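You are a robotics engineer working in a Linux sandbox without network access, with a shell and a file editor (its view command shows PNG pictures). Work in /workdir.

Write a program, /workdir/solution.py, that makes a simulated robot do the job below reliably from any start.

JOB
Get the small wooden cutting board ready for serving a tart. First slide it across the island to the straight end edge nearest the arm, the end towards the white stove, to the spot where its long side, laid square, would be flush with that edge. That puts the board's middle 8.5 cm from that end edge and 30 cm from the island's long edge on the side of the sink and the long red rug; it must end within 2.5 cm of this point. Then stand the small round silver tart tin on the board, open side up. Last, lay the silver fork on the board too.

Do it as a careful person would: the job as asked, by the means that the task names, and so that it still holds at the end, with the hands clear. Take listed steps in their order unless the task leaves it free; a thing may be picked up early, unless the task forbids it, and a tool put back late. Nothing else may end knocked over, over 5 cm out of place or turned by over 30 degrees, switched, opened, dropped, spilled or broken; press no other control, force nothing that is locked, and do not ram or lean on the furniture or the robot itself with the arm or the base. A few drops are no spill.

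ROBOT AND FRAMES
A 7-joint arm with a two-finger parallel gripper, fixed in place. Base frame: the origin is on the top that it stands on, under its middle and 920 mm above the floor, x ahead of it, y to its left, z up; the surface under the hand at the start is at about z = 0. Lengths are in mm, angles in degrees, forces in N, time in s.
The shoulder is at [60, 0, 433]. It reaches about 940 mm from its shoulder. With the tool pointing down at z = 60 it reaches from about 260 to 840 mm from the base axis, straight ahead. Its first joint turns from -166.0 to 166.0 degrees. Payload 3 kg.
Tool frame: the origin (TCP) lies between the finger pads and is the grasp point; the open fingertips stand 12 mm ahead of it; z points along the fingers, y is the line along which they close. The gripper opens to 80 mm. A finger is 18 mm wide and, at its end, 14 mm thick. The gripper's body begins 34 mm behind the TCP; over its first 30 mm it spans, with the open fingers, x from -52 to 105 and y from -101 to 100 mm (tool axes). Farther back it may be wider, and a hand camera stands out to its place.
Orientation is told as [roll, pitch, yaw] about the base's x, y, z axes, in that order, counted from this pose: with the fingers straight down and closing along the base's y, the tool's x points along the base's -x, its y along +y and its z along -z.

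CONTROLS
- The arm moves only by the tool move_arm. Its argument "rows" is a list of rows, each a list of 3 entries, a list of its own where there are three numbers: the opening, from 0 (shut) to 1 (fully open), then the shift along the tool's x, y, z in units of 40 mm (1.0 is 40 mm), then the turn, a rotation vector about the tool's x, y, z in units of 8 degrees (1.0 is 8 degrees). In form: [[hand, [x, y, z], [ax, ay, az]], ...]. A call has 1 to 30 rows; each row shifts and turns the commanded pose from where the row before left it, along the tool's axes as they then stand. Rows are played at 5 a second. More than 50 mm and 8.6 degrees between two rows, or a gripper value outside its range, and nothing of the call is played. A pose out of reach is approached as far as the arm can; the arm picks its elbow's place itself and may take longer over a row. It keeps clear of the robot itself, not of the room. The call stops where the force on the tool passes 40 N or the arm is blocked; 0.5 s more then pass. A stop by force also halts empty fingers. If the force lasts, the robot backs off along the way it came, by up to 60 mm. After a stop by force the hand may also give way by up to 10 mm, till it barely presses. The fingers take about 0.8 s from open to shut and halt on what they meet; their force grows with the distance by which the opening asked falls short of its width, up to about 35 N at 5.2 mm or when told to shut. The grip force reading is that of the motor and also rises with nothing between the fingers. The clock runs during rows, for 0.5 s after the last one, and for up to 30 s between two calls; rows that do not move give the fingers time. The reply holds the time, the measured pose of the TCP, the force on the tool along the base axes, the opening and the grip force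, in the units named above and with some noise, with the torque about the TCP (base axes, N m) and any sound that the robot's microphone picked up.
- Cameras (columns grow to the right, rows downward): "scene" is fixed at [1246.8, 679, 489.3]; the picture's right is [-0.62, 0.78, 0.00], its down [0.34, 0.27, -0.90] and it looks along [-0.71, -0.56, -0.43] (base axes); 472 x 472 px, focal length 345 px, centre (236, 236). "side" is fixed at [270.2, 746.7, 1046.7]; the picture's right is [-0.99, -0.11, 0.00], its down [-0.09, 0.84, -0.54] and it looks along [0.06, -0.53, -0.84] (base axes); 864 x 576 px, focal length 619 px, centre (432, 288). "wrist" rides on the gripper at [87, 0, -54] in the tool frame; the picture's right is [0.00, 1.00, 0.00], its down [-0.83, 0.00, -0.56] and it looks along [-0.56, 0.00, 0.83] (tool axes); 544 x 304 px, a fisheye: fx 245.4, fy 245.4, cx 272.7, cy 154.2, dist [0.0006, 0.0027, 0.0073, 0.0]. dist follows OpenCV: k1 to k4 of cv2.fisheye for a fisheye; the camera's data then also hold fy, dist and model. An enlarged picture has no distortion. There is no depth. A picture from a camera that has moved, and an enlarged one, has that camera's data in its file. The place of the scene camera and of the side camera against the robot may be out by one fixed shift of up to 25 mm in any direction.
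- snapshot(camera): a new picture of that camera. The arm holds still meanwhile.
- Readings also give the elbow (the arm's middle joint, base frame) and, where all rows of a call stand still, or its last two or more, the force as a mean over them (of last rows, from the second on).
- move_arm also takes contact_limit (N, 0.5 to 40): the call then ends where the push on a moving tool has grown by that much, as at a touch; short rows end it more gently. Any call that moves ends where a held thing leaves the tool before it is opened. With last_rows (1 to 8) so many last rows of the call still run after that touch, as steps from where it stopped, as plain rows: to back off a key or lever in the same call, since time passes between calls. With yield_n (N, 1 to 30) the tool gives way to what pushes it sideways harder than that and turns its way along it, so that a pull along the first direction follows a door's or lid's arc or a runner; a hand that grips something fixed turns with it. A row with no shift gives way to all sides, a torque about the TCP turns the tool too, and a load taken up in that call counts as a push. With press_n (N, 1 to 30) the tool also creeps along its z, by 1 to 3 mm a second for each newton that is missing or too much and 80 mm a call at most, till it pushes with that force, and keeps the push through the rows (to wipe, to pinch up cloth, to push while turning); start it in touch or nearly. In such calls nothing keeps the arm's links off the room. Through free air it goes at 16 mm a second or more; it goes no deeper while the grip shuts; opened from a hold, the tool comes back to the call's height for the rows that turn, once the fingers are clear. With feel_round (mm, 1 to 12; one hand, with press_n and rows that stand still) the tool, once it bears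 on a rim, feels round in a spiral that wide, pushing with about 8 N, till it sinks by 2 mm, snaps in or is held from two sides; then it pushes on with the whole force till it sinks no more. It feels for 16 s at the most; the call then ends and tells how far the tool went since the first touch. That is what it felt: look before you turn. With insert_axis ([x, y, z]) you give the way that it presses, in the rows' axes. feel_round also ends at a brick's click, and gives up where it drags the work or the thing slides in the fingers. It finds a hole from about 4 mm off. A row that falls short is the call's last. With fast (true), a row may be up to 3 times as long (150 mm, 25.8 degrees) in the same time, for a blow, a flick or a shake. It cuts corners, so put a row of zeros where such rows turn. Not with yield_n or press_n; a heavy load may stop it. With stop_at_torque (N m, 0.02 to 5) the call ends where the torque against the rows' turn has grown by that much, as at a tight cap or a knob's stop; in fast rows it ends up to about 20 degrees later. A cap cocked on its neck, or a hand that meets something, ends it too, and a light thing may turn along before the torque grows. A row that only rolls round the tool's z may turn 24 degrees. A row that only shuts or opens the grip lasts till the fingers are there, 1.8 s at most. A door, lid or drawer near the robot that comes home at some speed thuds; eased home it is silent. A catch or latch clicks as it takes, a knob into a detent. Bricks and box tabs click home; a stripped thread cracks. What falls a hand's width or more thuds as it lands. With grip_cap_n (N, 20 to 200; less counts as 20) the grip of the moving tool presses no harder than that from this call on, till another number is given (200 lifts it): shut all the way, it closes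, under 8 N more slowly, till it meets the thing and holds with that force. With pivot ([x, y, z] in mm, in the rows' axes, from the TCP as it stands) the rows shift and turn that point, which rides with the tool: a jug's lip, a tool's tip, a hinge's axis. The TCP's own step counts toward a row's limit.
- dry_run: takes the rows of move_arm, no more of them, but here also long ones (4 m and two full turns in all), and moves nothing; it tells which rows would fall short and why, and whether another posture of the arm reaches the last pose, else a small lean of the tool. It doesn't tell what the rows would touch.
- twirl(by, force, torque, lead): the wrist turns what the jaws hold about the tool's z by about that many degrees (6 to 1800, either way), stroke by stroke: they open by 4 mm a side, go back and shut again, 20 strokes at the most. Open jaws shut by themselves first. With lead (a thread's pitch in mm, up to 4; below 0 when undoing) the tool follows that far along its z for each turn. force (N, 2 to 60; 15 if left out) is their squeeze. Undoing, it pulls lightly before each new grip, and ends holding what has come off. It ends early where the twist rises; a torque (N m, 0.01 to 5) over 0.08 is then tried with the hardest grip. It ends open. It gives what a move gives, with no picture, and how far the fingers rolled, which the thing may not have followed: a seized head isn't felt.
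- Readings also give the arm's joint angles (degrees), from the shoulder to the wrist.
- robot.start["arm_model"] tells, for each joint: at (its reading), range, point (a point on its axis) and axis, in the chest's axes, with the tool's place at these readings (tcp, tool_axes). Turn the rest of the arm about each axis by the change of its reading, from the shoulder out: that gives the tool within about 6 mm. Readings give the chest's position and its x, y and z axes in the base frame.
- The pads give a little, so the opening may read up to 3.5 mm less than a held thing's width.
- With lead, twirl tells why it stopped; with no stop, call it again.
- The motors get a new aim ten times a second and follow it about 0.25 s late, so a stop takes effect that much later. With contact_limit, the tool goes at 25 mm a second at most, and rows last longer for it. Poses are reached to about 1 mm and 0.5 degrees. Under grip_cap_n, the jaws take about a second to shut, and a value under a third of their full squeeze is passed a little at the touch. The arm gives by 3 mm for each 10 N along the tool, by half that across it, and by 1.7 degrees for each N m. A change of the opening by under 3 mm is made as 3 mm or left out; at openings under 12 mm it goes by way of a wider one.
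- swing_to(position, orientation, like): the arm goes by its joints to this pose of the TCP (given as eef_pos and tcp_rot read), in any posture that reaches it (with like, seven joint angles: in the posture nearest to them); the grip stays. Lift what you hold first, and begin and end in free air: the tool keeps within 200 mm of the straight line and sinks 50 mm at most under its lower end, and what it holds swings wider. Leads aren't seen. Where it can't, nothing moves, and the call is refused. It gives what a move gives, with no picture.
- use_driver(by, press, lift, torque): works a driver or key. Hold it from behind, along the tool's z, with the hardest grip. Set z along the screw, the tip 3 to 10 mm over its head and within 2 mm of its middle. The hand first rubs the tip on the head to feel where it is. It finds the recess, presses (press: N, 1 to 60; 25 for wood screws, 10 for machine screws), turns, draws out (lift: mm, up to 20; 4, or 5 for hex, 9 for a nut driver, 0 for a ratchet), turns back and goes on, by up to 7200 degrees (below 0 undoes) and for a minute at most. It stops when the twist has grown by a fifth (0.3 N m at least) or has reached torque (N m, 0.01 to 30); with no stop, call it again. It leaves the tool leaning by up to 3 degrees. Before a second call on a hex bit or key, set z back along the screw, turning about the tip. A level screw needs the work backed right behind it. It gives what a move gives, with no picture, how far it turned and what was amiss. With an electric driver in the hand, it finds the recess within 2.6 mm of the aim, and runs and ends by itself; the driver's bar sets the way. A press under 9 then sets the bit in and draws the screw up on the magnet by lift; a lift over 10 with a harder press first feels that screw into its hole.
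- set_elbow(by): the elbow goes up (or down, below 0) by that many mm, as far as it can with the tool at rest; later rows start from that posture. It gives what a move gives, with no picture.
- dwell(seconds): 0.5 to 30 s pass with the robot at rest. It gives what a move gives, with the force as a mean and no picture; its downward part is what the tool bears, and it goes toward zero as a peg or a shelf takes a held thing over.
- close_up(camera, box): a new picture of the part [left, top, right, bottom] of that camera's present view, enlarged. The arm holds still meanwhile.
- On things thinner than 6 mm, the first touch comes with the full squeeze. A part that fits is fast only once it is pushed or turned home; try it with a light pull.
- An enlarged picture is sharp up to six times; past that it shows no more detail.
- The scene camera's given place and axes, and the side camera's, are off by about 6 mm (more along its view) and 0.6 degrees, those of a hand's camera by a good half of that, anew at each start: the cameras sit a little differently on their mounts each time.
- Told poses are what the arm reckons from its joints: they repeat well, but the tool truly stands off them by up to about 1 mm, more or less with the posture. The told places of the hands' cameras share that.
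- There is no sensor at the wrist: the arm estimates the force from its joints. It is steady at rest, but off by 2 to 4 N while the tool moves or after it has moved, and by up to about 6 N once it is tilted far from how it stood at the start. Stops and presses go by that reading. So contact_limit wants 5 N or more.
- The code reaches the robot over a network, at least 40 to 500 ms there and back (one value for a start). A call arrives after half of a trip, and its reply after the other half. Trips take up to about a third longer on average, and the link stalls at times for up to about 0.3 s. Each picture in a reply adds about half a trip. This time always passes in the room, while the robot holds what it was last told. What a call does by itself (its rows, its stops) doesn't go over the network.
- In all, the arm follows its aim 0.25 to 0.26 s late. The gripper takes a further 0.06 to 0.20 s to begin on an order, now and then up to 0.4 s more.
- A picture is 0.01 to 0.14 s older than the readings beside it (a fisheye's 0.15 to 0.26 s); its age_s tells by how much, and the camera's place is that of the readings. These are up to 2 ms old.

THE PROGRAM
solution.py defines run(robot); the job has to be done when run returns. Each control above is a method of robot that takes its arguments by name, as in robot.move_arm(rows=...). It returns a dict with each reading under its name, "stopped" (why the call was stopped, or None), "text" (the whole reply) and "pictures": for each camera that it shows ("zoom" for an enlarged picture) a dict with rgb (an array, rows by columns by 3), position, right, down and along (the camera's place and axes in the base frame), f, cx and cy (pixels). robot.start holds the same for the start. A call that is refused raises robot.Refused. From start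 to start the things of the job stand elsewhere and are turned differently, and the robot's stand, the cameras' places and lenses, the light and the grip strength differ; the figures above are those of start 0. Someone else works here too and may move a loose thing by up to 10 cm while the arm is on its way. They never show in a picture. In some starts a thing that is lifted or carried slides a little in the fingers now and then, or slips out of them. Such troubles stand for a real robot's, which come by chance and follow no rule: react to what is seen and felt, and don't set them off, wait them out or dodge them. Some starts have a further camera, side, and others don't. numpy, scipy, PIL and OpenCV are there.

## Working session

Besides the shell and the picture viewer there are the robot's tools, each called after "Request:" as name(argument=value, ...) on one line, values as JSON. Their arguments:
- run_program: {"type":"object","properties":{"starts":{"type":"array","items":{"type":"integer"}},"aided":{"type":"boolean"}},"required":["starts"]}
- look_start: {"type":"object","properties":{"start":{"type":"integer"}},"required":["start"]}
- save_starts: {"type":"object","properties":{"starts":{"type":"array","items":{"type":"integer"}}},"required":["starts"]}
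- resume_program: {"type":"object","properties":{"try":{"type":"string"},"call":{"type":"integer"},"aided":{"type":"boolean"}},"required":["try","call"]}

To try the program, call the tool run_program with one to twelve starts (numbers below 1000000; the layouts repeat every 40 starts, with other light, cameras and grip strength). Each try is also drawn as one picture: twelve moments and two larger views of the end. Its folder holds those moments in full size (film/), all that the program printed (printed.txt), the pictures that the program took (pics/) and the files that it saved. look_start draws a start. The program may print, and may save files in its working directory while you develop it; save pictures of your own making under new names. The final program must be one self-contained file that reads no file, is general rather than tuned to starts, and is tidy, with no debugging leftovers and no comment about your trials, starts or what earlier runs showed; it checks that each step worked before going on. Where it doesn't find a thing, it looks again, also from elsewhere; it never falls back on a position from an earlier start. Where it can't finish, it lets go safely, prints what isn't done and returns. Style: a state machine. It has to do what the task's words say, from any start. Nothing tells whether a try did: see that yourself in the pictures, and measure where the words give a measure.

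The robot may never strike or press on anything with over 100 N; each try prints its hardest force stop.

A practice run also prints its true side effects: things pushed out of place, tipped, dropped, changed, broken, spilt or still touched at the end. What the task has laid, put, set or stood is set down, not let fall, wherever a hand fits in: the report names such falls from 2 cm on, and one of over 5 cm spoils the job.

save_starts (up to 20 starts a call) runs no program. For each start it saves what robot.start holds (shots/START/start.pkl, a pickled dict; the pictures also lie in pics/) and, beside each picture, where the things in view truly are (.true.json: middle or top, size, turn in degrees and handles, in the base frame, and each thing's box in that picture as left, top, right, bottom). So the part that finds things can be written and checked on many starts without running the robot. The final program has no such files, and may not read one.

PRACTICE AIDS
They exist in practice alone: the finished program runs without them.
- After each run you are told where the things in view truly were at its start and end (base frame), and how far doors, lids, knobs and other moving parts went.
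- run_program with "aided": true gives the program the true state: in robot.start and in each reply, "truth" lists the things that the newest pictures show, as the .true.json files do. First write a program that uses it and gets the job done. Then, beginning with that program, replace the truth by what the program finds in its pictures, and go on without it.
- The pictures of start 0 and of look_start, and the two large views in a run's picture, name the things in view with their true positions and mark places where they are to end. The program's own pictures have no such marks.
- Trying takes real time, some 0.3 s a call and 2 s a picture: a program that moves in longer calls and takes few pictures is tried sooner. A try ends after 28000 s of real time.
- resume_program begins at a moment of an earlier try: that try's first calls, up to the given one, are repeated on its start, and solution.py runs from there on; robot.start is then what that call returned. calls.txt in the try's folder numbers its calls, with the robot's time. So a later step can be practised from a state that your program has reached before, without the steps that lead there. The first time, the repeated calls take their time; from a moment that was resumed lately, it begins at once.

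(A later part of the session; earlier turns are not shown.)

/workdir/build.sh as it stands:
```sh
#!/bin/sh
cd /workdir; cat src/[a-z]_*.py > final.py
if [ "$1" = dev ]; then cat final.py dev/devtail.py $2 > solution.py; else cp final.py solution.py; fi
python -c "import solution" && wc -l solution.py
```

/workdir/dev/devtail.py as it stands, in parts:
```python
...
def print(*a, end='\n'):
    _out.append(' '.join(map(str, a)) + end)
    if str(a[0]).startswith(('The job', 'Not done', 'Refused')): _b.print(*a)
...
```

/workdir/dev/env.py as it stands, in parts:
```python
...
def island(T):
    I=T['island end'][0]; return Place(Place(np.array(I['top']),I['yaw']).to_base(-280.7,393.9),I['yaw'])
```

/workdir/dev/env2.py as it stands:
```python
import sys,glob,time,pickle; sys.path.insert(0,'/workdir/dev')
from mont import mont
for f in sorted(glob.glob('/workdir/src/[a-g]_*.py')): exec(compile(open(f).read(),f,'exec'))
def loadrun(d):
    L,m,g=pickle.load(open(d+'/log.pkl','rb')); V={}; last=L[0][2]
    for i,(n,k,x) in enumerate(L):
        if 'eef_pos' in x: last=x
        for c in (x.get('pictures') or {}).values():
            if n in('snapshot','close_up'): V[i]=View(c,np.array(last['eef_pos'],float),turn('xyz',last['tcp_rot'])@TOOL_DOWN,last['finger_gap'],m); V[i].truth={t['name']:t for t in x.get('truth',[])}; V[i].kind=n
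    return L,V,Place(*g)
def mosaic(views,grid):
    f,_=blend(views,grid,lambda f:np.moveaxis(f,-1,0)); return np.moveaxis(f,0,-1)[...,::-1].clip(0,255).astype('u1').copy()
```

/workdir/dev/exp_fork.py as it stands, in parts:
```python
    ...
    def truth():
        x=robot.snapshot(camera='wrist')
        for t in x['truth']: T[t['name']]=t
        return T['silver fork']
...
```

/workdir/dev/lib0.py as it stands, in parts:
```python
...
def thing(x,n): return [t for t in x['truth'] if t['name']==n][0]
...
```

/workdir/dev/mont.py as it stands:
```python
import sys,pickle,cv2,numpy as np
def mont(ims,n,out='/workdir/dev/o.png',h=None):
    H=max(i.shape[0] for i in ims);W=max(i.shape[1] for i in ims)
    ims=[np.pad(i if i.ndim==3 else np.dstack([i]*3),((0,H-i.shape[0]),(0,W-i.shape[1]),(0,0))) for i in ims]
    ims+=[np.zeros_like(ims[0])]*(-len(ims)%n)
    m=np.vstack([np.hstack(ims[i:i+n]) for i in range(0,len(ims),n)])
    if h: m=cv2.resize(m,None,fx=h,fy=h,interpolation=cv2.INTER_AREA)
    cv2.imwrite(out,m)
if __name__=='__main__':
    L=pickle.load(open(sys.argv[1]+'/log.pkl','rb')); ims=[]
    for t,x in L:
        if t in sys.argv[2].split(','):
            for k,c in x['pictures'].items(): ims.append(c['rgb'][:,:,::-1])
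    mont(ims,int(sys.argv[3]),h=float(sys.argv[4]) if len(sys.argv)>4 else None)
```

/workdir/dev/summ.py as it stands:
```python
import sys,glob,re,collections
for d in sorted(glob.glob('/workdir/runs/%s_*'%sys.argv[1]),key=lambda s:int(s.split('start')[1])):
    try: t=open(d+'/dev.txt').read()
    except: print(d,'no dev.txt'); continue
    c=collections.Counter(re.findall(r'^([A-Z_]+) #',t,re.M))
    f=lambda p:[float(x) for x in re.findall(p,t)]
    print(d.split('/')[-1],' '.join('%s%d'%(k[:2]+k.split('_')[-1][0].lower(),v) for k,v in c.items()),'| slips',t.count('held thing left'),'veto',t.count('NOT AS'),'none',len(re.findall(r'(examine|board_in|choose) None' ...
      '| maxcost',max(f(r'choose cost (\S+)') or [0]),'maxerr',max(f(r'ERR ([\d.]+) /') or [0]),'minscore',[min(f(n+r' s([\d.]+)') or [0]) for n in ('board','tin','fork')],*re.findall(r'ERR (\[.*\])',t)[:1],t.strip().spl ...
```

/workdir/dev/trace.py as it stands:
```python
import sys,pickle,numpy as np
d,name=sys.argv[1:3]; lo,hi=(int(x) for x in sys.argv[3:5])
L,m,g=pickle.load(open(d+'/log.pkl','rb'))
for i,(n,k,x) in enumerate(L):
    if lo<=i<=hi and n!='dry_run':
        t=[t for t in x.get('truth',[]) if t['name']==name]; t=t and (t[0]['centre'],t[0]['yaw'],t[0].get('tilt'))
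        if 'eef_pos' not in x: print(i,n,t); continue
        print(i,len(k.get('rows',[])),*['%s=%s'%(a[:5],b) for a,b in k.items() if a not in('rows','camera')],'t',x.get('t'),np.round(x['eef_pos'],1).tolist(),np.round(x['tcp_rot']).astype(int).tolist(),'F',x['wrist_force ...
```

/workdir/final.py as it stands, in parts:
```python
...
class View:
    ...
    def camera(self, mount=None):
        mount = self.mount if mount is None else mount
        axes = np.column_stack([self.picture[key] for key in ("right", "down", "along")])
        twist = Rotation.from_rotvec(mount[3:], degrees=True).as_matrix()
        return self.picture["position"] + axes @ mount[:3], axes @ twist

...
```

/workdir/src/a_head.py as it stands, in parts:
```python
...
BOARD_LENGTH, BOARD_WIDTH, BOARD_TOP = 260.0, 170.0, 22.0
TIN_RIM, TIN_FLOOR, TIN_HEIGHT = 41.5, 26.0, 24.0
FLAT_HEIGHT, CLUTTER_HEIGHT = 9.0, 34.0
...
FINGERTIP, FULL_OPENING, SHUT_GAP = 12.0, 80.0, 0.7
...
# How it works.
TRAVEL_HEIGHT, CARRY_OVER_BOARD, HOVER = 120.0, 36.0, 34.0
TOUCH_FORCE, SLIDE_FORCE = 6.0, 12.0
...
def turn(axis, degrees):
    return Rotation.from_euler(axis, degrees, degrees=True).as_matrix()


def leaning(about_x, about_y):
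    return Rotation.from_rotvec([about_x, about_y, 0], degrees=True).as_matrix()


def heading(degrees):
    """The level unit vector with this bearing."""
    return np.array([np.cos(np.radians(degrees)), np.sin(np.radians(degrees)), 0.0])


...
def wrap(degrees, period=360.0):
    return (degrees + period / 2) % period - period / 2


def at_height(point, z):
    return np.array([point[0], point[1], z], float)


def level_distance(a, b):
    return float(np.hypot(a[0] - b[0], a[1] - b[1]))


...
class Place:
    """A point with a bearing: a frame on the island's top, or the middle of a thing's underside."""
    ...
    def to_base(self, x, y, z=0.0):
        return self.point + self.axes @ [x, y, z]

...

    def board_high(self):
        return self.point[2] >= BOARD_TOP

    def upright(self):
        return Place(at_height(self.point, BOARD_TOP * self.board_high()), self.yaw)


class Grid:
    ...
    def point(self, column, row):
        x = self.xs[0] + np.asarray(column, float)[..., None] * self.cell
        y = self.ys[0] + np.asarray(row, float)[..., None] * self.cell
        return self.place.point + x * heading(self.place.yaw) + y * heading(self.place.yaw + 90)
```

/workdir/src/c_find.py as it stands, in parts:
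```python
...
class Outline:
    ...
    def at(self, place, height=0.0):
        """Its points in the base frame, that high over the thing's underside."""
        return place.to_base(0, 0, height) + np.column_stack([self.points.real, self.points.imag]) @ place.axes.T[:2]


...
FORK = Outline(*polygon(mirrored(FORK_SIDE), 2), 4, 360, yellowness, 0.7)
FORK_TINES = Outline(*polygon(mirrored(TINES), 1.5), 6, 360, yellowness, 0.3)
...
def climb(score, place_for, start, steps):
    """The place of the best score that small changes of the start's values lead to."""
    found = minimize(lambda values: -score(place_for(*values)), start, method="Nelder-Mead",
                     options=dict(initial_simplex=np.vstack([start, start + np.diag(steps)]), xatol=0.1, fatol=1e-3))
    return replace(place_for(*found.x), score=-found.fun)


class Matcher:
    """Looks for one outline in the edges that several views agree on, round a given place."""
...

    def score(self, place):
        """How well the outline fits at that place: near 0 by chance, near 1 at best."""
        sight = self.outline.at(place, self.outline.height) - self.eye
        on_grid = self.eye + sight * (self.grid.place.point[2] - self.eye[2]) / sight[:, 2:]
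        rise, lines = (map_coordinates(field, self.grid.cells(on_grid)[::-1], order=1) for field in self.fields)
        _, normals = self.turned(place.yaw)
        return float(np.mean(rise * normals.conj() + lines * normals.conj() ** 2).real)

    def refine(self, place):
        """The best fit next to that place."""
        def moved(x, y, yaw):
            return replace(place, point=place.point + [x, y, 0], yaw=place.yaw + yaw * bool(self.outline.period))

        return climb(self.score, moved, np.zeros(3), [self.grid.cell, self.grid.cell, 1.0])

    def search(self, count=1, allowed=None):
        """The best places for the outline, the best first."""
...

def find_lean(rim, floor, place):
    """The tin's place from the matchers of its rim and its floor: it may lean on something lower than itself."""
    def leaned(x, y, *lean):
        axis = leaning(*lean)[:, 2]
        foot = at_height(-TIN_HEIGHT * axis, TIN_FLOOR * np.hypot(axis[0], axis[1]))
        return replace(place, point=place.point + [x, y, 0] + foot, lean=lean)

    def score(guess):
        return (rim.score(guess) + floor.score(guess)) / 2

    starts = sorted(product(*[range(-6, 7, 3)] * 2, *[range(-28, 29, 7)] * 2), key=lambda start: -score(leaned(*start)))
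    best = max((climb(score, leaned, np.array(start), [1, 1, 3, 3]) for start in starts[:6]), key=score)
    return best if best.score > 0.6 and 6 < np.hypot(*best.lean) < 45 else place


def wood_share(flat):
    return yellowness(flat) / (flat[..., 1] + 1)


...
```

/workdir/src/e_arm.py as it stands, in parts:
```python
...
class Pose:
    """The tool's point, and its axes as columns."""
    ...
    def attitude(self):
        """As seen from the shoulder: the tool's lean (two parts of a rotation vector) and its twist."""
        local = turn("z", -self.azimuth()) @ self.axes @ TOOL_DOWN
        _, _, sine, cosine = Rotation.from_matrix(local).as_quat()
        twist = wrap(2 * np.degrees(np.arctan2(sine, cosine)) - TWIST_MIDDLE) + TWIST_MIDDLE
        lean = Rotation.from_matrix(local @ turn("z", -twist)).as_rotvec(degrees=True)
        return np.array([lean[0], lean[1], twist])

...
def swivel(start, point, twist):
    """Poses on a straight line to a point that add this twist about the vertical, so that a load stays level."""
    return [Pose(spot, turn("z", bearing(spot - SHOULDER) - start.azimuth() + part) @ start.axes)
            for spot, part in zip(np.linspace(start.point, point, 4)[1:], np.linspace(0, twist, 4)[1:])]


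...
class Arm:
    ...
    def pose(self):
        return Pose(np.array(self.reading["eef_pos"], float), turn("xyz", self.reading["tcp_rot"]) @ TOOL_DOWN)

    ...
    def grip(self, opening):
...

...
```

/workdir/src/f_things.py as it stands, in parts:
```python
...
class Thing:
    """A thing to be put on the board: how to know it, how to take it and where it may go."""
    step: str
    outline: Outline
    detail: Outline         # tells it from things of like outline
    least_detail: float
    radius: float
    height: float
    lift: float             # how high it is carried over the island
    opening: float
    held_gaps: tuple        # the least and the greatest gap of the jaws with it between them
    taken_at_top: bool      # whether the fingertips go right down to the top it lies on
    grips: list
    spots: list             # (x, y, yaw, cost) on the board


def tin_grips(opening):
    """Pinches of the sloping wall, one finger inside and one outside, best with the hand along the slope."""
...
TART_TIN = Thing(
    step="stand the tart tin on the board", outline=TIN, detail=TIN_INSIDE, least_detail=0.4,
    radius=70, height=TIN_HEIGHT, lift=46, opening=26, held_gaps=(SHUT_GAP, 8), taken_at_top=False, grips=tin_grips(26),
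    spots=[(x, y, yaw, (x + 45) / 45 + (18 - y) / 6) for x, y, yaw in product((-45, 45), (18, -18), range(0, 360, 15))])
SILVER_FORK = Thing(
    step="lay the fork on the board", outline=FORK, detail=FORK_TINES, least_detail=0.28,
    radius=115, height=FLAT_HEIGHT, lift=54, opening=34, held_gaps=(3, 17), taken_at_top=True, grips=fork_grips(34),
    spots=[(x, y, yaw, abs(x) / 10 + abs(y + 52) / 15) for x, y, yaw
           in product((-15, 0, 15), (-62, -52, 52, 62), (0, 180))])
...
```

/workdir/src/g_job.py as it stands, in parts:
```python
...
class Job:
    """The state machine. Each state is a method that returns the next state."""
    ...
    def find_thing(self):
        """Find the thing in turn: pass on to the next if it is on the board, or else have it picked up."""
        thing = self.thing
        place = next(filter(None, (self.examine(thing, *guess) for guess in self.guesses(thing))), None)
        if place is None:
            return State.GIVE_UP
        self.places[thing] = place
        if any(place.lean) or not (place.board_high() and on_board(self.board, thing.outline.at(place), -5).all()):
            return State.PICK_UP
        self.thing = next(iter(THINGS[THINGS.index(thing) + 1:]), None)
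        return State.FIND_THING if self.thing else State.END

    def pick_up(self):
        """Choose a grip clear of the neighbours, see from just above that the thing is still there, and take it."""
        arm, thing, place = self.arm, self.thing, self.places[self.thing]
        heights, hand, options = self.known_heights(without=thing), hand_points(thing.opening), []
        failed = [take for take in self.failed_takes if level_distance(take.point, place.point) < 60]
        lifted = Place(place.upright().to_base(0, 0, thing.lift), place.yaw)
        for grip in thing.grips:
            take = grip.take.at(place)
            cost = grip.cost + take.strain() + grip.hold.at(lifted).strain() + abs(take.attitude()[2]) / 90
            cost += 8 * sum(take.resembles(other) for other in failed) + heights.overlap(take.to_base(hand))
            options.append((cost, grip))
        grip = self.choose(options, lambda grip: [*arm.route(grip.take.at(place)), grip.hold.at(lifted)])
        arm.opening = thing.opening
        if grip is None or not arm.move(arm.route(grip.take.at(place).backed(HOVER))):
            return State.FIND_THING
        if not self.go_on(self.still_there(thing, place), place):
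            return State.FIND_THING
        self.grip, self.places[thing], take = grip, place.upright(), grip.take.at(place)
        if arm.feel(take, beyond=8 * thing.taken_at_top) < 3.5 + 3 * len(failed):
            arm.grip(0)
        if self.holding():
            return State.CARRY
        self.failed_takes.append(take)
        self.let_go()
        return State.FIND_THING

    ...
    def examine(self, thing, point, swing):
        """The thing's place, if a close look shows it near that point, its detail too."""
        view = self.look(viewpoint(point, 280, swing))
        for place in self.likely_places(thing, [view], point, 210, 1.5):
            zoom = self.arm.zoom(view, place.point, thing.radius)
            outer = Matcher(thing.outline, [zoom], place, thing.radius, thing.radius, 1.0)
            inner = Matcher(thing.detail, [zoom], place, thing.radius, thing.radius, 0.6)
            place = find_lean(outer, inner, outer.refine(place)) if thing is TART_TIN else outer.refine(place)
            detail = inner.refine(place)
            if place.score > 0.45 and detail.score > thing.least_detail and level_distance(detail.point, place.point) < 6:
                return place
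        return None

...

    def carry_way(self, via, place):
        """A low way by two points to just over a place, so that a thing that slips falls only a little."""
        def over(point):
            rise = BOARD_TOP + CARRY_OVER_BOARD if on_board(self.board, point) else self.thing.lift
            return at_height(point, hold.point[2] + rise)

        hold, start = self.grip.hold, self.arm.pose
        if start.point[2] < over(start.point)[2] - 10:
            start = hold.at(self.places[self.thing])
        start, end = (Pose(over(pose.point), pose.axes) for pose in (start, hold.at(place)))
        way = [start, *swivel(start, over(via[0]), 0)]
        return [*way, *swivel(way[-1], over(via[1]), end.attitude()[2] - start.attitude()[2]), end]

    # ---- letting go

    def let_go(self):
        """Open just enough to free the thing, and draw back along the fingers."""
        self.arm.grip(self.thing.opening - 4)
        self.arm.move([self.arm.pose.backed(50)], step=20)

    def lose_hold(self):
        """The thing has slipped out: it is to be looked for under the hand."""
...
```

```bash
cd /workdir && python dev/summ.py 017; for s in 46 49 56 59; do echo == $s; grep -E 'INJECT|examine|feel|grip 0|stopped|NOT|swing|FAILED' runs/017_start$s/dev.txt | grep -v 'tart tin s0.[89]. at .-[2-5]' | cut -c1-150 | sed 's/ q \[.*//' | uniq -c | head -50; done
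```

```text
017_start46 SUs1 FIb9 SLb1 FIt14 PIu8 CAc7 SEd2 | slips 0 veto 1 none 0 dry 0 movefail 0 otherstops 0 | maxcost 11.4 maxerr 11.8 minscore [0.71, 0.83, 0.59] [-1.3  1.3  0. ] The job is done. end t=298 calls 172
017_start49 SUs1 FIb9 SLb1 FIt15 PIu9 CAc7 SEd2 | slips 0 veto 0 none 0 dry 0 movefail 0 otherstops 1 | maxcost 6.3 maxerr 7.7 minscore [0.69, 0.82, 0.66] [-0.   0.5  0. ] The job is done. end t=313 calls 187
017_start56 SUs1 FIb7 SLb4 FIt4 PIu3 CAc2 GIu1 | slips 0 veto 2 none 5 dry 0 movefail 0 otherstops 1 | maxcost 2.4 maxerr 4.1 minscore [0.74, 0.77, 0] [0.4 1.1 0. ] Not done: stand the tart tin on the boar end t=233 calls 148
017_start59 SUs1 FIb9 SLb1 FIt18 PIu12 CAc7 SEd2 | slips 1 veto 3 none 0 dry 0 movefail -1 otherstops 0 | maxcost 6.9 maxerr 7.5 minscore [0.69, 0.89, 0.72] [ 0.9 -0.9  0. ] The job is done. end t=397 calls 210
== 46
      1       swing -> [24.0, -13.0, 6.0, 134.0, 2.0, 74.0, -2.0] miss [-0.1 -0.2 -0.5] t 13.1 None
      1    feel 0.1
      1    examine tart tin s0.90 at [739, -132, 0] yaw 0 ERR 1.5 / 0.0 (tilt 0) 0
      1    feel 0.4
      1    grip 0 gap 5.2 force 29.3
      1    INJECT drop at x 511
      1    examine tart tin s0.89 at [544, -186, 0] yaw 0 ERR 1.5 / 0.0 (tilt 0) 0
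      1    feel 0.8
      1    grip 0 gap 5.9 force 28.6
      1    INJECT drop at x 134
      1    examine tart tin s0.83 at [144, -12, 12] yaw 0 LEAN 29 ERR 8.2 / 0.0 (tilt 30) 0
      1    feel 0.4
      1    grip 0 gap 2.6 force 29.2
      1    feel 4.0
      1    examine silver fork s0.85 at [748, -246, 0] yaw 166 ERR 1.9 / -0.2 (tilt 0) 0
      1    feel 0.4
      1    grip 0 gap 10.4 force 29.5
      1    INJECT drop at x 505
      1    examine silver fork s0.77 at [508, -293, 0] yaw 179 ERR 3.6 / 0.0 (tilt 0) 0
      1    feel 0.3
      1    grip 0 gap 10.4 force 29.0
      1    INJECT drop at x 439
      1    examine silver fork s0.59 at [438, -218, 0] yaw -168 ERR 4.6 / 0.2 (tilt 4) 0
      1    feel 0.4
      1    grip 0 gap 10.7 force 29.2
      1    INJECT drop at x 121
      1    examine silver fork s0.69 at [128, -55, 0] yaw -18 ERR 9.2 / -6.0 (tilt 18) 0
      1    NOT AS EXPECTED; go on False
      1    examine silver fork s0.71 at [115, -58, 22] yaw -17 ERR 11.8 / -4.7 (tilt 18) 0
      1    feel 0.2
      1    grip 0 gap 12.2 force 28.9
      1    feel -0.1
      1    examine silver fork s0.83 at [26, -41, 22] yaw 2 ERR 1.5 / 0.6 (tilt 0) 0
== 49
      1       swing -> [-48.0, -13.0, -2.0, 135.0, -0.0, 74.0, 0.0] miss [ 0.   0.  -0.5] t 8.4 None
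      1       swing -> [58.0, -13.0, 11.0, 135.0, 2.0, 74.0, -2.0] miss [-0.1 -0.1  0. ] t 19.6 None
      1    feel 0.5
      1    examine tart tin s0.85 at [699, -67, 0] yaw 0 ERR 1.8 / 0.0 (tilt 0) 0
      1    feel 0.4
      1    grip 0 gap 2.4 force 31.1
      1    INJECT drop at x 499
      1    examine tart tin s1.01 at [481, -164, 5] yaw 0 LEAN 10 ERR 1.0 / 0.0 (tilt 10) 0
      1    feel 0.6
      1    grip 0 gap 3.9 force 31.3
      1    INJECT drop at x 136
      1    examine tart tin s0.82 at [142, -45, 12] yaw 0 LEAN 27 ERR 6.7 / 0.0 (tilt 28) 0
      1    feel 0.7
      1    grip 0 gap 2.2 force 30.8
      1    feel 3.0
      1    examine silver fork s0.82 at [780, -311, 0] yaw 7 ERR 1.8 / 0.1 (tilt 0) 0
      1    feel 0.4
      1    grip 0 gap 10.2 force 30.5
      1    INJECT drop at x 498
      1    examine silver fork s0.70 at [513, -231, 0] yaw 43 ERR 1.6 / 0.4 (tilt 8) 0
      1    feel 8.2
      1    examine silver fork s0.70 at [512, -231, 0] yaw 43 ERR 1.6 / 0.3 (tilt 8) 0
      1    feel 8.3
      1    examine silver fork s0.70 at [515, -234, 0] yaw 45 ERR 1.7 / -0.4 (tilt 8) 0
      1    feel 8.4
      1    grip 0 gap 7.6 force 31.0
      1    INJECT drop at x 410
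      1    examine silver fork s0.66 at [417, -128, 0] yaw 59 ERR 1.6 / 0.1 (tilt 1) 0
      1    feel 0.5
      1    grip 0 gap 10.0 force 31.0
      1    INJECT drop at x 155
      1    examine silver fork s0.79 at [144, -54, 22] yaw 158 ERR 7.7 / -4.0 (tilt 11) 0
      1    feel -8.7
      1    grip 0 gap 9.8 force 31.3
      1       #177 move_arm stopped: stopped in row 17: the force on the tool passed its limit at 40 N (the readings are from after the stop); the  | z 34.3 F
      1    feel 0.3
      1    examine silver fork s0.84 at [-1, -52, 22] yaw -180 ERR 3.1 / 0.1 (tilt 0) 0
== 56
      1       swing -> [23.0, -13.0, 7.0, 135.0, 1.0, 74.0, -1.0] miss [-0.4  0.4 -0.3] t 12.5 None
      1    feel 0.4
      1    feel 0.1
      1       #33 move_arm stopped: stopped in row 2: the force on the tool passed its limit at 40 N (the readings are from after the stop); the c | z 34.4 F 
      1    feel 0.4
      1    feel 0.5
      1    examine tart tin s0.77 at [731, -46, 0] yaw 0 ERR 1.8 / 0.0 (tilt 0) 0
      1    feel 0.6
      1    grip 0 gap 6.1 force 29.2
      1    INJECT drop at x 487
      1    examine tart tin s0.97 at [499, -129, 4] yaw 0 LEAN 8 ERR 4.1 / 0.0 (tilt 3) 0
      1    NOT AS EXPECTED; go on False
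      1    examine tart tin s0.98 at [499, -130, 4] yaw 0 LEAN 9 ERR 3.2 / 0.0 (tilt 3) 0
      1    NOT AS EXPECTED; go on True
      1    feel -1.4
      1    grip 0 gap 3.8 force 29.2
      1    INJECT drop at x 140
      1    examine None 0
      1    examine None 20
      2    examine None 35
      1    examine None -35
== 59
      1       swing -> [-47.0, -13.0, -3.0, 134.0, -1.0, 74.0, 0.0] miss [-0.3 -0.3  0.1] t 8.9 None
      1       swing -> [58.0, -13.0, 11.0, 134.0, 3.0, 74.0, -2.0] miss [-0.3  0.1 -0.3] t 21.9 None
      1    feel 0.3
      1    examine tart tin s0.89 at [746, -17, 0] yaw 0 ERR 2.1 / 0.0 (tilt 0) 0
      1    feel -0.0
      1    grip 0 gap 3.2 force 25.1
      1    INJECT drop at x 488
      1       #47 move_arm stopped: stopped in row 12: the held thing left the tool; the commanded pose is now the measured one | z 68.9 F [-0.3, 0.4, 1.0] ga
      1    examine tart tin s0.91 at [616, -187, 0] yaw 0 ERR 1.9 / 0.0 (tilt 0) 0
      1    feel 0.5
      1    grip 0 gap 3.2 force 25.1
      1    INJECT drop at x 130
      1    examine tart tin s0.91 at [172, -28, 0] yaw 0 ERR 3.0 / 0.0 (tilt 0) 0
      1    feel 0.6
      1    grip 0 gap 2.9 force 24.6
      1    feel 2.6
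      1    examine silver fork s0.88 at [724, -199, 0] yaw -95 ERR 1.8 / -0.1 (tilt 0) 0
      1    feel 0.2
      1    grip 0 gap 10.4 force 25.4
      1    INJECT drop at x 537
      1    examine silver fork s0.79 at [550, -256, 0] yaw -86 ERR 1.9 / 0.4 (tilt 0) 0
      1    feel 0.3
      1    grip 0 gap 10.4 force 25.1
      1    INJECT drop at x 398
      1    examine silver fork s0.83 at [392, -115, 0] yaw -61 ERR 2.3 / 0.3 (tilt 0) 0
      1    feel 0.0
      1    grip 0 gap 10.4 force 25.1
      1    INJECT drop at x 152
      1    examine silver fork s0.72 at [160, -55, 0] yaw -20 ERR 5.1 / -4.6 (tilt 13) 0
      1    feel 22.2
      1    examine silver fork s0.78 at [157, -62, 22] yaw -19 ERR 5.0 / -4.0 (tilt 13) 0
      1    NOT AS EXPECTED; go on False
      1    examine silver fork s0.78 at [157, -62, 22] yaw -19 ERR 5.3 / -4.2 (tilt 13) 0
      1    feel -1.5
      1    grip 0 gap 0.0 force 18.7
      1    examine silver fork s0.79 at [153, -48, 22] yaw -32 ERR 7.4 / -3.6 (tilt 13) 0
      1    NOT AS EXPECTED; go on False
      1    examine silver fork s0.78 at [153, -48, 22] yaw -31 ERR 7.5 / -3.2 (tilt 13) 0
      1    NOT AS EXPECTED; go on True
      1    feel 0.1
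      1    grip 0 gap 0.0 force 19.4
      1    examine silver fork s0.77 at [152, -35, 0] yaw -33 ERR 3.8 / -3.5 (tilt 15) 0
      1    feel 0.5
      1    grip 0 gap 9.0 force 25.2
      1    feel 0.4
      1    examine silver fork s0.86 at [3, -54, 22] yaw 1 ERR 1.4 / -0.0 (tilt 0) 0
```

```bash
cd /workdir && python dev/trace.py runs/017_start49 'silver fork' 174 179 | cut -c1-160; python dev/trace.py runs/017_start56 'bread board' 29 36 | cut -c1-160; cat > dev/t_tilt3.py <<'E'
exec(open('/workdir/dev/env2.py').read())
def fork_lean(outer,inner,place):
    def leaned(x,y,yaw,pitch):
        h=heading(place.yaw+yaw+90)*pitch; lift=95*abs(np.sin(np.radians(pitch)))
        mid=at_height(place.point,0)+[x,y,0]
        eye=outer.eye; p=place.point+[x,y,0]; p=eye+(p-eye)*(eye[2]-lift)/(eye[2]-p[2])
        return Place(p,place.yaw+yaw,0,(h[0],h[1]))
    sc=lambda g:(outer.score(g)+inner.score(g))/2
    starts=sorted(product(range(-4,5,2),range(-4,5,2),range(-6,7,1),range(-20,21,4)),key=lambda s:-sc(leaned(*s)))
    return max((climb(sc,leaned,np.array(s),[1,1,1,3]) for s in starts[:6]),key=sc),sc
for d in sys.argv[1:]:
    L,V,goal=loadrun('/workdir/runs/'+d)
    for i,v in V.items():
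        if v.kind!='close_up': continue
        pos,ax=v.camera(); c=v.picture; h,w=c['rgb'].shape[:2]; ray=ax@[(w/2-c['cx'])/c['f'],(h/2-c['cy'])/c['f'],1]
        t=v.truth.get('silver fork')
        if not t or t['centre'][2]>26 and not t['tilt']: continue
        p=pos+ray*(-pos[2])/ray[2]
        if level_distance(p,t['centre'])>35: continue
        pl=Matcher(FORK,[v],Place(at_height(p,0),goal.yaw),120,120,1.5).search(1)[0]
        t0=time.time()
        o,n=Matcher(FORK,[v],pl,115,115,1.0),Matcher(FORK_TINES,[v],pl,115,115,0.6)
        a=o.refine(pl); b,sc=fork_lean(o,n,a)
        print(d[-2:],i,'true tilt',t['tilt'],'level %.2f/%.2f'%(a.score,n.refine(a).score),(a.to_base(0,0,5)-t['centre']).round(),round(wrap(a.yaw-t['yaw'])),'| lean %.0f'%np.hypot(*b.lean),'%.2f/%.2f'%(o.score(b),n.score(b)),'err',(b.to_base(0,0,5)-t['centre']).round(),round(wrap(b.yaw-t['yaw'])),'%.1fs'%(time.time()-t0))
E
python dev/t_tilt3.py 017_start46 017_start49 017_start59 016_start55
```

```text
175 13 t 297.5 [438.8, 525.1, 70.4] [0, 0, 135] F [1.4, 2.3, -0.4] gap 9.8 ([434.0, 531.0, 67.0], 136.0, 11)
176 snapshot ([434.0, 530.0, 67.0], 136.0, 11)
177 27 conta=6.0 t 301.5 [440.0, 526.0, 34.3] [0, 0, 135] F [0.1, 1.5, 1.7] gap 9.6 ([434.0, 531.0, 28.0], 135.0, 2)
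178 3 t 302.9 [440.0, 526.0, 34.3] [0, 0, 135] F [-0.1, 1.4, 0.8] gap 29.5 ([434.0, 531.0, 26.0], 135.0, 0)
179 5 t 304.4 [440.2, 525.2, 84.2] [0, 0, 135] F [1.5, 0.4, -0.1] gap 29.5 ([434.0, 531.0, 27.0], 135.0, 0)
29 10 t 50.1 [481.7, 77.6, 67.9] [0, 0, -1] F [0.9, 2.8, -1.9] gap 80.0 ([509.0, 78.0, 11.0], -91.0, 0)
30 17 conta=6.0 t 53.7 [481.9, 78.1, 34.1] [0, 0, -1] F [-0.2, 1.4, -1.4] gap 80.0 ([509.0, 78.0, 11.0], -91.0, 0)
31 snapshot ([509.0, 78.0, 11.0], -91.0, 0)
32 3 press=12.0 t 55.0 [483.3, 77.9, 34.0] [0, 0, -1] F [-0.8, 2.6, 8.5] gap 79.7 ([509.0, 78.0, 11.0], -91.0, 0)
33 6 press=12.0 t 55.9 [485.6, 77.4, 34.4] [0, 0, -1] F [-2.0, 0.7, -1.2] gap 80.0 ([509.0, 77.0, 11.0], -91.0, 0)
34 4 t 57.3 [484.9, 77.4, 84.7] [0, 0, -1] F [-0.8, 2.3, -0.4] gap 80.0 ([509.0, 77.0, 11.0], -91.0, 0)
35 9 t 59.7 [479.8, 71.7, 317.5] [0, 6, 10] F [-0.4, 0.6, -0.9] gap 80.0 ([509.0, 77.0, 11.0], -91.0, 0)
36 snapshot ([509.0, 77.0, 11.0], -91.0, 0)
46 91 true tilt 0 level 0.85/0.67 [ 1.  2. -0.] 0 | lean 1 0.83/0.62 err [0. 2. 1.] 0 0.8s
46 110 true tilt 0 level 0.77/0.72 [ 1.  3. -8.] 0 | lean 4 0.83/0.69 err [-0.  3. -2.] 0 0.8s
46 128 true tilt 4 level 0.60/0.61 [ 4.  1. -4.] 0 | lean 5 0.64/0.58 err [-1.  3.  4.] 0 0.8s
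46 147 true tilt 18 level 0.69/0.55 [  8.   5. -23.] -6 | lean 16 0.80/0.49 err [-1.  3.  3.] 0 0.8s
46 153 true tilt 18 level 0.74/0.60 [  5.   8. -23.] -5 | lean 15 0.82/0.49 err [-0.  3.  1.] -1 0.8s
49 92 true tilt 0 level 0.82/0.69 [ 2.  0. -0.] 0 | lean 0 0.82/0.67 err [1. 1. 1.] 0 0.8s
49 111 true tilt 8 level 0.70/0.58 [ 1.  1. -7.] 0 | lean 7 0.74/0.60 err [-2.  2.  5.] 0 0.7s
49 121 true tilt 8 level 0.70/0.59 [-1.  2. -7.] 0 | lean 8 0.73/0.62 err [-1.  1.  6.] 0 0.8s
49 131 true tilt 8 level 0.70/0.57 [-1.  1. -6.] 0 | lean 7 0.72/0.60 err [-2.  1.  5.] 0 0.8s
49 150 true tilt 1 level 0.66/0.51 [1. 1. 0.] 0 | lean 1 0.66/0.51 err [0. 1. 2.] 0 0.8s
49 168 true tilt 11 level 0.74/0.34 [  3.   7. -17.] -4 | lean 8 0.79/0.59 err [-1.  5. -3.] -1 0.8s
59 92 true tilt 0 level 0.88/0.67 [-1.  1.  0.] 0 | lean 0 0.86/0.62 err [-2.  1.  0.] 0 0.8s
59 112 true tilt 0 level 0.79/0.68 [-1.  2.  0.] 0 | lean 1 0.77/0.58 err [-2.  2.  1.] 1 0.8s
59 130 true tilt 0 level 0.83/0.66 [-2.  1.  0.] 0 | lean 0 0.81/0.59 err [-3.  1.  1.] 0 0.8s
59 148 true tilt 13 level 0.73/0.60 [  2.   5. -15.] -4 | lean 10 0.83/0.50 err [-3.  1.  2.] -1 0.8s
59 158 true tilt 13 level 0.78/0.64 [  2.   4. -15.] -4 | lean 11 0.86/0.56 err [-2.  0.  2.] -1 0.8s
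59 164 true tilt 13 level 0.78/0.64 [  2.   4. -15.] -4 | lean 11 0.85/0.56 err [-2. -0.  3.] -1 0.8s
59 174 true tilt 13 level 0.80/0.66 [  3.   4. -15.] -3 | lean 11 0.86/0.56 err [-2.  0.  3.] 0 0.8s
59 180 true tilt 13 level 0.79/0.66 [  2.   4. -15.] -3 | lean 11 0.86/0.58 err [-2.  0.  3.] 0 0.8s
59 190 true tilt 15 level 0.77/0.52 [  3.   2. -16.] -3 | lean 11 0.81/0.38 err [-2. -1.  3.] 0 0.7s
59 191 true tilt 15 level 0.77/0.54 [  3.   2. -16.] -3 | lean 11 0.81/0.39 err [-2. -1.  3.] 0 0.7s
55 97 true tilt 0 level 0.75/0.53 [2. 0. 0.] 0 | lean 0 0.74/0.50 err [1. 0. 1.] 0 0.8s
55 117 true tilt 5 level 0.76/0.63 [ 0.  2. -4.] -1 | lean 4 0.77/0.64 err [-1.  2.  3.] 0 0.8s
55 136 true tilt 1 level 0.60/0.48 [1. 2. 0.] 0 | lean 1 0.61/0.48 err [1. 2. 1.] 0 0.7s
55 154 true tilt 0 level 0.80/0.61 [-1.  2. -0.] 0 | lean 1 0.80/0.62 err [-2.  2.  1.] -1 0.8s
```

```bash
cd /workdir && python - <<'E'
def sub(f,a,b):
    s=open(f).read(); assert s.count(a)==1,(f,a,s.count(a)); open(f,'w').write(s.replace(a,b))
f='src/c_find.py'
s=open(f).read()
i,j=s.index('def find_lean('),s.index('def wood_share')
s=s[:i]+'''def find_lean(outer, inner, place, foot):
    """A better place than this level one, if the thing leans on something low with its foot on the island.
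    It takes the matchers of the thing's outline and of its detail, and the foot's distance from its middle."""
    def leaned(x, y, pitch, other):
        yaw, roll = (place.yaw + other / 4, 0) if outer.outline.period else (place.yaw, other)
        lean = tuple(turn("z", yaw)[:2, :2] @ [roll, pitch])
        rise = outer.outline.height * leaning(*lean)[:, 2]
        height = foot * np.sin(np.radians(np.hypot(*lean))) + rise[2]
        middle = outer.in_line(place.point + [x, y, outer.outline.height], height)
        return Place(middle - rise, yaw, lean=lean)

    def score(guess):
        return outer.score(guess) + inner.score(guess)

    shifts, angles = range(-6, 7, 3), range(-28, 29, 7)
    starts = sorted(product(shifts, shifts, angles, angles), key=lambda start: -score(leaned(*start)))
    best = max((climb(score, leaned, np.array(start), [1, 1, 3, 3]) for start in starts[:8]), key=score)
    best = replace(best, score=outer.score(best))
    return best if best.score > max(place.score, 0.6) and 6 < np.hypot(*best.lean) < 45 else place


'''+s[j:]
open(f,'w').write(s)
sub(f,'''        sight = self.outline.at(place, self.outline.height) - self.eye
        on_grid = self.eye + sight * (self.grid.place.point[2] - self.eye[2]) / sight[:, 2:]
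''','''        on_grid = self.in_line(self.outline.at(place, self.outline.height), self.grid.place.point[2])
''')
sub(f,'''    def score(self, place):
''','''    def in_line(self, points, z):
        """Where the first view's lines of sight through these points pass that height."""
        sight = points - self.eye
        return self.eye + sight * (z - self.eye[2]) / sight[..., 2:]

    def score(self, place):
''')
f='src/a_head.py'
sub(f,'''    def board_high(self):
        return self.point[2] >= BOARD_TOP
''','''    def board_high(self):
        """Whether a thing here lies flat, as high as the board's top."""
        return self.point[2] >= BOARD_TOP and not any(self.lean)
''')
sub(f,'TRAVEL_HEIGHT, CARRY_OVER_BOARD, HOVER = 120.0, 36.0, 34.0','TRAVEL_HEIGHT, HOVER = 120.0, 34.0')
f='src/f_things.py'
sub(f,'''    radius: float
''','''    radius: float           # of the patch that shows it whole
    foot: float             # how far from its middle it rests when it leans
''')
sub(f,'radius=70, height=TIN_HEIGHT, lift=46, opening=26, held_gaps=(SHUT_GAP, 8), taken_at_top=False, grips=tin_grips(26),','radius=70, foot=TIN_FLOOR, height=TIN_HEIGHT, lift=48,\n    opening=26, held_gaps=(SHUT_GAP, 8), taken_at_top=False, grips=tin_grips(26),')
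sub(f,'radius=115, height=FLAT_HEIGHT, lift=54, opening=34,','radius=115, foot=88, height=FLAT_HEIGHT, lift=54,\n    opening=34,')
f='src/g_job.py'
sub(f,'if any(place.lean) or not (place.board_high()','if not (place.board_high()')
sub(f,'Place(place.upright().to_base(0, 0, thing.lift), place.yaw)','Place(at_height(place.point, thing.lift), place.yaw)')
sub(f,'place = find_lean(outer, inner, outer.refine(place)) if thing is TART_TIN else outer.refine(place)','place = find_lean(outer, inner, outer.refine(place), thing.foot)')
s=open(f).read()
i,j=s.index('    def carry_way('),s.index('    # ---- letting go')
s=s[:i]+'''    def carry_way(self, via, place):
        """A low way by two points to just over a place, so that a thing that slips falls only a little."""
        hold, start = self.grip.hold, self.arm.pose
        height = hold.point[2] + self.thing.lift
        if start.point[2] < height - 10:
            start = hold.at(self.places[self.thing])
        start, end = (Pose(at_height(pose.point, height), pose.axes) for pose in (start, hold.at(place)))
        way = [start, *swivel(start, at_height(via[0], height), 0)]
        return [*way, *swivel(way[-1], at_height(via[1], height), end.attitude()[2] - start.attitude()[2]), end]

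'''+s[j:]
open(f,'w').write(s)
E
cat > dev/t_tilt4.py <<'E'
exec(open('/workdir/dev/env2.py').read())
for d in sorted(sum([glob.glob('/workdir/runs/'+a) for a in sys.argv[1:]],[])):
    L,V,goal=loadrun(d)
    for i,v in V.items():
        if v.kind!='close_up': continue
        pos,ax=v.camera(); c=v.picture; h,w=c['rgb'].shape[:2]; ray=ax@[(w/2-c['cx'])/c['f'],(h/2-c['cy'])/c['f'],1]
        p=pos+ray*(-10-pos[2])/ray[2]
        for th,name in((TART_TIN,'tart tin'),(SILVER_FORK,'silver fork')):
            t=v.truth.get(name)
            if not t or level_distance(p,t['centre'])>35: continue
            zc=12 if th is TART_TIN else 5; lev=22.*(t['centre'][2]-zc>15); R=th.radius
            pl=Matcher(th.outline,[v],Place(at_height(p,lev),goal.yaw),R+5,R+5,1.5).search(1)[0]
            t0=time.time()
            o,n=Matcher(th.outline,[v],pl,R,R,1.0),Matcher(th.detail,[v],pl,R,R,0.6)
            a=o.refine(pl); b=find_lean(o,n,a,th.foot); dd=n.refine(b); e=b.to_base(0,0,zc)-t['centre']
            if t['tilt']>3 or any(b.lean) or np.linalg.norm(e)>5 or dd.score<.45: print(d[-11:],i,name,'lev',lev,'true tilt',t['tilt'],'level %.2f'%a.score,'| lean %.0f'%np.hypot(*b.lean),'%.2f/%.2f'%(b.score,dd.score),'err',e.round(),round(wrap(b.yaw-t['yaw']))*(zc==5),'%.1fs'%(time.time()-t0))
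            else: print('.',end='')
E
python dev/t_tilt4.py '017_*' '014_*' 016_start55
```

```text
....014_start10 89 silver fork lev 0.0 true tilt 0 level 0.67 | lean 0 0.67/0.43 err [ 1.  0. -0.] 0 0.7s
............................................016_start55 53 tart tin lev 0.0 true tilt 12 level 0.60 | lean 11 0.87/0.98 err [-0.  1. -0.] 0 0.4s
016_start55 59 tart tin lev 0.0 true tilt 12 level 0.73 | lean 11 0.89/1.09 err [-0.  1. -0.] 0 0.4s
....016_start55 117 silver fork lev 0.0 true tilt 5 level 0.76 | lean 0 0.76/0.63 err [ 0.  2. -4.] -1 0.7s
........017_start46 69 tart tin lev 0.0 true tilt 30 level 0.34 | lean 29 0.79/0.87 err [ 0.  3. -1.] 0 0.4s
...017_start46 110 silver fork lev 0.0 true tilt 0 level 0.76 | lean 0 0.76/0.68 err [ 1.  4. -8.] 0 0.7s
.017_start46 128 silver fork lev 0.0 true tilt 4 level 0.60 | lean 0 0.60/0.61 err [ 4.  1. -4.] 0 0.7s
.017_start46 147 silver fork lev 22.0 true tilt 18 level 0.71 | lean 16 0.80/0.66 err [-1.  2.  2.] 0 0.7s
017_start46 153 silver fork lev 22.0 true tilt 18 level 0.71 | lean 17 0.82/0.65 err [-0.  2.  3.] 0 0.7s
...017_start49 55 tart tin lev 0.0 true tilt 10 level 0.59 | lean 11 0.86/1.16 err [-1.  1.  1.] 0 0.5s
017_start49 70 tart tin lev 0.0 true tilt 28 level 0.40 | lean 26 0.78/0.88 err [-1.  1. -2.] 0 0.4s
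...017_start49 111 silver fork lev 0.0 true tilt 8 level 0.70 | lean 7 0.74/0.61 err [-1.  2.  4.] 0 0.6s
017_start49 121 silver fork lev 0.0 true tilt 8 level 0.70 | lean 8 0.74/0.63 err [-1.  1.  5.] 0 0.6s
017_start49 131 silver fork lev 0.0 true tilt 8 level 0.70 | lean 8 0.72/0.61 err [-2.  1.  6.] 0 0.6s
...017_start49 168 silver fork lev 22.0 true tilt 11 level 0.80 | lean 0 0.80/0.63 err [-4.  6.  5.] -4 0.7s
...017_start56 84 tart tin lev 0.0 true tilt 3 level 0.43 | lean 8 0.81/1.13 err [ 3.  0. -5.] 0 0.4s
017_start56 90 tart tin lev 0.0 true tilt 3 level 0.52 | lean 9 0.81/1.17 err [ 2.  1. -4.] 0 0.5s
017_start56 105 tart tin lev 0.0 true tilt 180 level 0.59 | lean 0 0.59/-0.04 err [-4. 14.  0.] 0 0.4s
017_start56 118 tart tin lev 0.0 true tilt 180 level 0.52 | lean 0 0.52/0.30 err [-3. 10.  0.] 0 0.5s
017_start56 131 tart tin lev 0.0 true tilt 180 level 0.51 | lean 0 0.51/-0.07 err [-6.  0.  0.] 0 0.5s
017_start56 147 tart tin lev 0.0 true tilt 180 level 0.69 | lean 0 0.69/0.18 err [-2. 15.  0.] 0 0.4s
..........017_start59 148 silver fork lev 0.0 true tilt 13 level 0.73 | lean 12 0.83/0.64 err [-3.  1.  2.] -1 0.7s
017_start59 158 silver fork lev 0.0 true tilt 13 level 0.78 | lean 12 0.86/0.67 err [-2. -0.  3.] 0 0.7s
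017_start59 164 silver fork lev 0.0 true tilt 13 level 0.78 | lean 12 0.86/0.67 err [-2. -0.  3.] 0 0.7s
017_start59 174 silver fork lev 0.0 true tilt 13 level 0.80 | lean 12 0.86/0.67 err [-2.  0.  3.] 0 0.7s
017_start59 180 silver fork lev 0.0 true tilt 13 level 0.79 | lean 12 0.87/0.67 err [-2.  0.  3.] 0 0.7s
017_start59 190 silver fork lev 22.0 true tilt 15 level 0.73 | lean 12 0.83/0.53 err [-2. -1.  3.] 0 0.7s
017_start59 191 silver fork lev 22.0 true tilt 15 level 0.73 | lean 12 0.83/0.54 err [-2. -1.  2.] 0 0.7s
..
```

```bash
cd /workdir && cat > dev/inject2.py <<'E'

# ---- dev: a false alarm at each first set-down, and the loaded board slid off its goal after each real one
_rng = np.random.default_rng()
_grain0, _set0, _slide0 = same_grain, Job.set_down, Job.slide_board
_alarmed, _shifted, _true_goal = set(), set(), []
def _set(job):
    global same_grain
    key = id(job.thing)
    if key not in _alarmed:
        _alarmed.add(key); same_grain = lambda *a: False; job.doubted.clear(); print('   INJECT alarm')
    try: r = _set0(job)
    finally: same_grain = _grain0
    if job.places[job.thing].board_high() and key not in _shifted:
        _shifted.add(key); _true_goal.append(job.goal); a = _rng.uniform(190, 350)
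        job.goal = Place(job.goal.to_base(*(90 * heading(a))[:2]), job.goal.yaw); print('   INJECT goal shift', round(a))
    return r
def _slide(job):
    r = _slide0(job)
    if _true_goal: job.goal = _true_goal.pop()
    return r
Job.set_down, Job.slide_board = _set, _slide
E
./build.sh dev dev/inject2.py
```

```text
1260 solution.py
```

Request:
run_program(starts=[40,45,52], aided=true)

```text
start 40: the program ran to its end; ended at 363 s after 191 calls; force stops 0; side effects: none; picture: runs/018_start40/film.png
truly, at the start (base frame, mm): bread board middle [86.0, 374.0, 11.0], turned -45.0 degrees; island end top [389.0, 92.0, 0.0], turned -45.0 degrees; tart tin middle [897.0, 4.0, 12.0], turned 81.0 degrees; silver fork middle [823.0, -174.0, 5.0], turned -50.0 degrees; dish cloth middle [469.0, 170.0, 1.0], its own corners [[304.0, 161.0, 1.0], [472.0, 8.0, 1.0], [627.0, 177.0, 1.0], [459.0, 329.0, 1.0]], 100% lying open
truly, at the end (base frame, mm): bread board middle [474.0, 561.0, 11.0], turned -46.0 degrees; island end top [389.0, 92.0, 0.0], turned -45.0 degrees; tart tin middle [455.0, 600.0, 34.0], turned 152.0 degrees; silver fork middle [435.0, 525.0, 27.0], turned 133.0 degrees; dish cloth middle [469.0, 170.0, 1.0], its own corners [[304.0, 161.0, 1.0], [472.0, 8.0, 1.0], [627.0, 177.0, 1.0], [459.0, 329.0, 1.0]], 100% lying open
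truly, parts that move: top island drawer slides from 0 (shut) to 390 (open) mm: 0 at the start, 0 to 0 on the way, 0 at the end
The job is done.

start 45: the program ran to its end; ended at 378 s after 188 calls; force stops 0; side effects: none; picture: runs/018_start45/film.png
truly, at the start (base frame, mm): bread board middle [269.0, 234.0, 11.0], turned -90.0 degrees; island end top [190.0, -110.0, 0.0], turned -90.0 degrees; tart tin middle [590.0, -534.0, 12.0], turned 152.0 degrees; silver fork middle [287.0, -619.0, 5.0], turned -90.0 degrees; dish cloth middle [302.0, -112.0, 1.0], its own corners [[178.0, -1.0, 1.0], [189.0, -228.0, 1.0], [418.0, -218.0, 1.0], [407.0, 8.0, 1.0]], 100% lying open
truly, at the end (base frame, mm): bread board middle [581.0, 176.0, 11.0], turned -87.0 degrees; island end top [190.0, -110.0, 0.0], turned -90.0 degrees; tart tin middle [601.0, 218.0, 34.0], turned -145.0 degrees; silver fork middle [529.0, 173.0, 27.0], turned 91.0 degrees; dish cloth middle [302.0, -112.0, 1.0], its own corners [[178.0, -1.0, 1.0], [189.0, -228.0, 1.0], [418.0, -218.0, 1.0], [407.0, 8.0, 1.0]], 100% lying open
truly, parts that move: second island drawer slides from 0 (shut) to 390 (open) mm: 0 at the start, 0 to 0 on the way, 0 at the end
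The job is done.

start 52: the program ran to its end; ended at 358 s after 177 calls; force stops 0; side effects: none; picture: runs/018_start52/film.png
truly, at the start (base frame, mm): bread board middle [290.0, 576.0, 11.0], turned -45.0 degrees; island end top [354.0, 127.0, 0.0], turned -45.0 degrees; tart tin middle [873.0, 63.0, 12.0], turned -45.0 degrees; silver fork middle [871.0, -79.0, 5.0], turned -30.0 degrees; dish cloth middle [434.0, 206.0, 1.0], its own corners [[268.0, 196.0, 1.0], [436.0, 44.0, 1.0], [591.0, 212.0, 1.0], [423.0, 365.0, 1.0]], 100% lying open; wooden spoon middle [636.0, 99.0, 4.0], turned 40.0 degrees; walnut middle [754.0, 101.0, 13.0], turned -52.0 degrees; walnut middle [556.0, -84.0, 13.0], turned -58.0 degrees; walnut middle [831.0, 151.0, 13.0], turned -46.0 degrees
truly, at the end (base frame, mm): bread board middle [433.0, 606.0, 11.0], turned -45.0 degrees; island end top [354.0, 127.0, 0.0], turned -45.0 degrees; tart tin middle [414.0, 645.0, 34.0], turned 36.0 degrees; silver fork middle [395.0, 568.0, 27.0], turned 134.0 degrees; dish cloth middle [434.0, 206.0, 1.0], its own corners [[268.0, 196.0, 1.0], [436.0, 44.0, 1.0], [591.0, 212.0, 1.0], [423.0, 365.0, 1.0]], 100% lying open
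truly, parts that move: top island drawer slides from 0 (shut) to 390 (open) mm: 0 at the start, 0 to 0 on the way, 0 at the end; second island drawer slides from 0 (shut) to 390 (open) mm: 0 at the start, 0 to 0 on the way, 0 at the end
The job is done.
```

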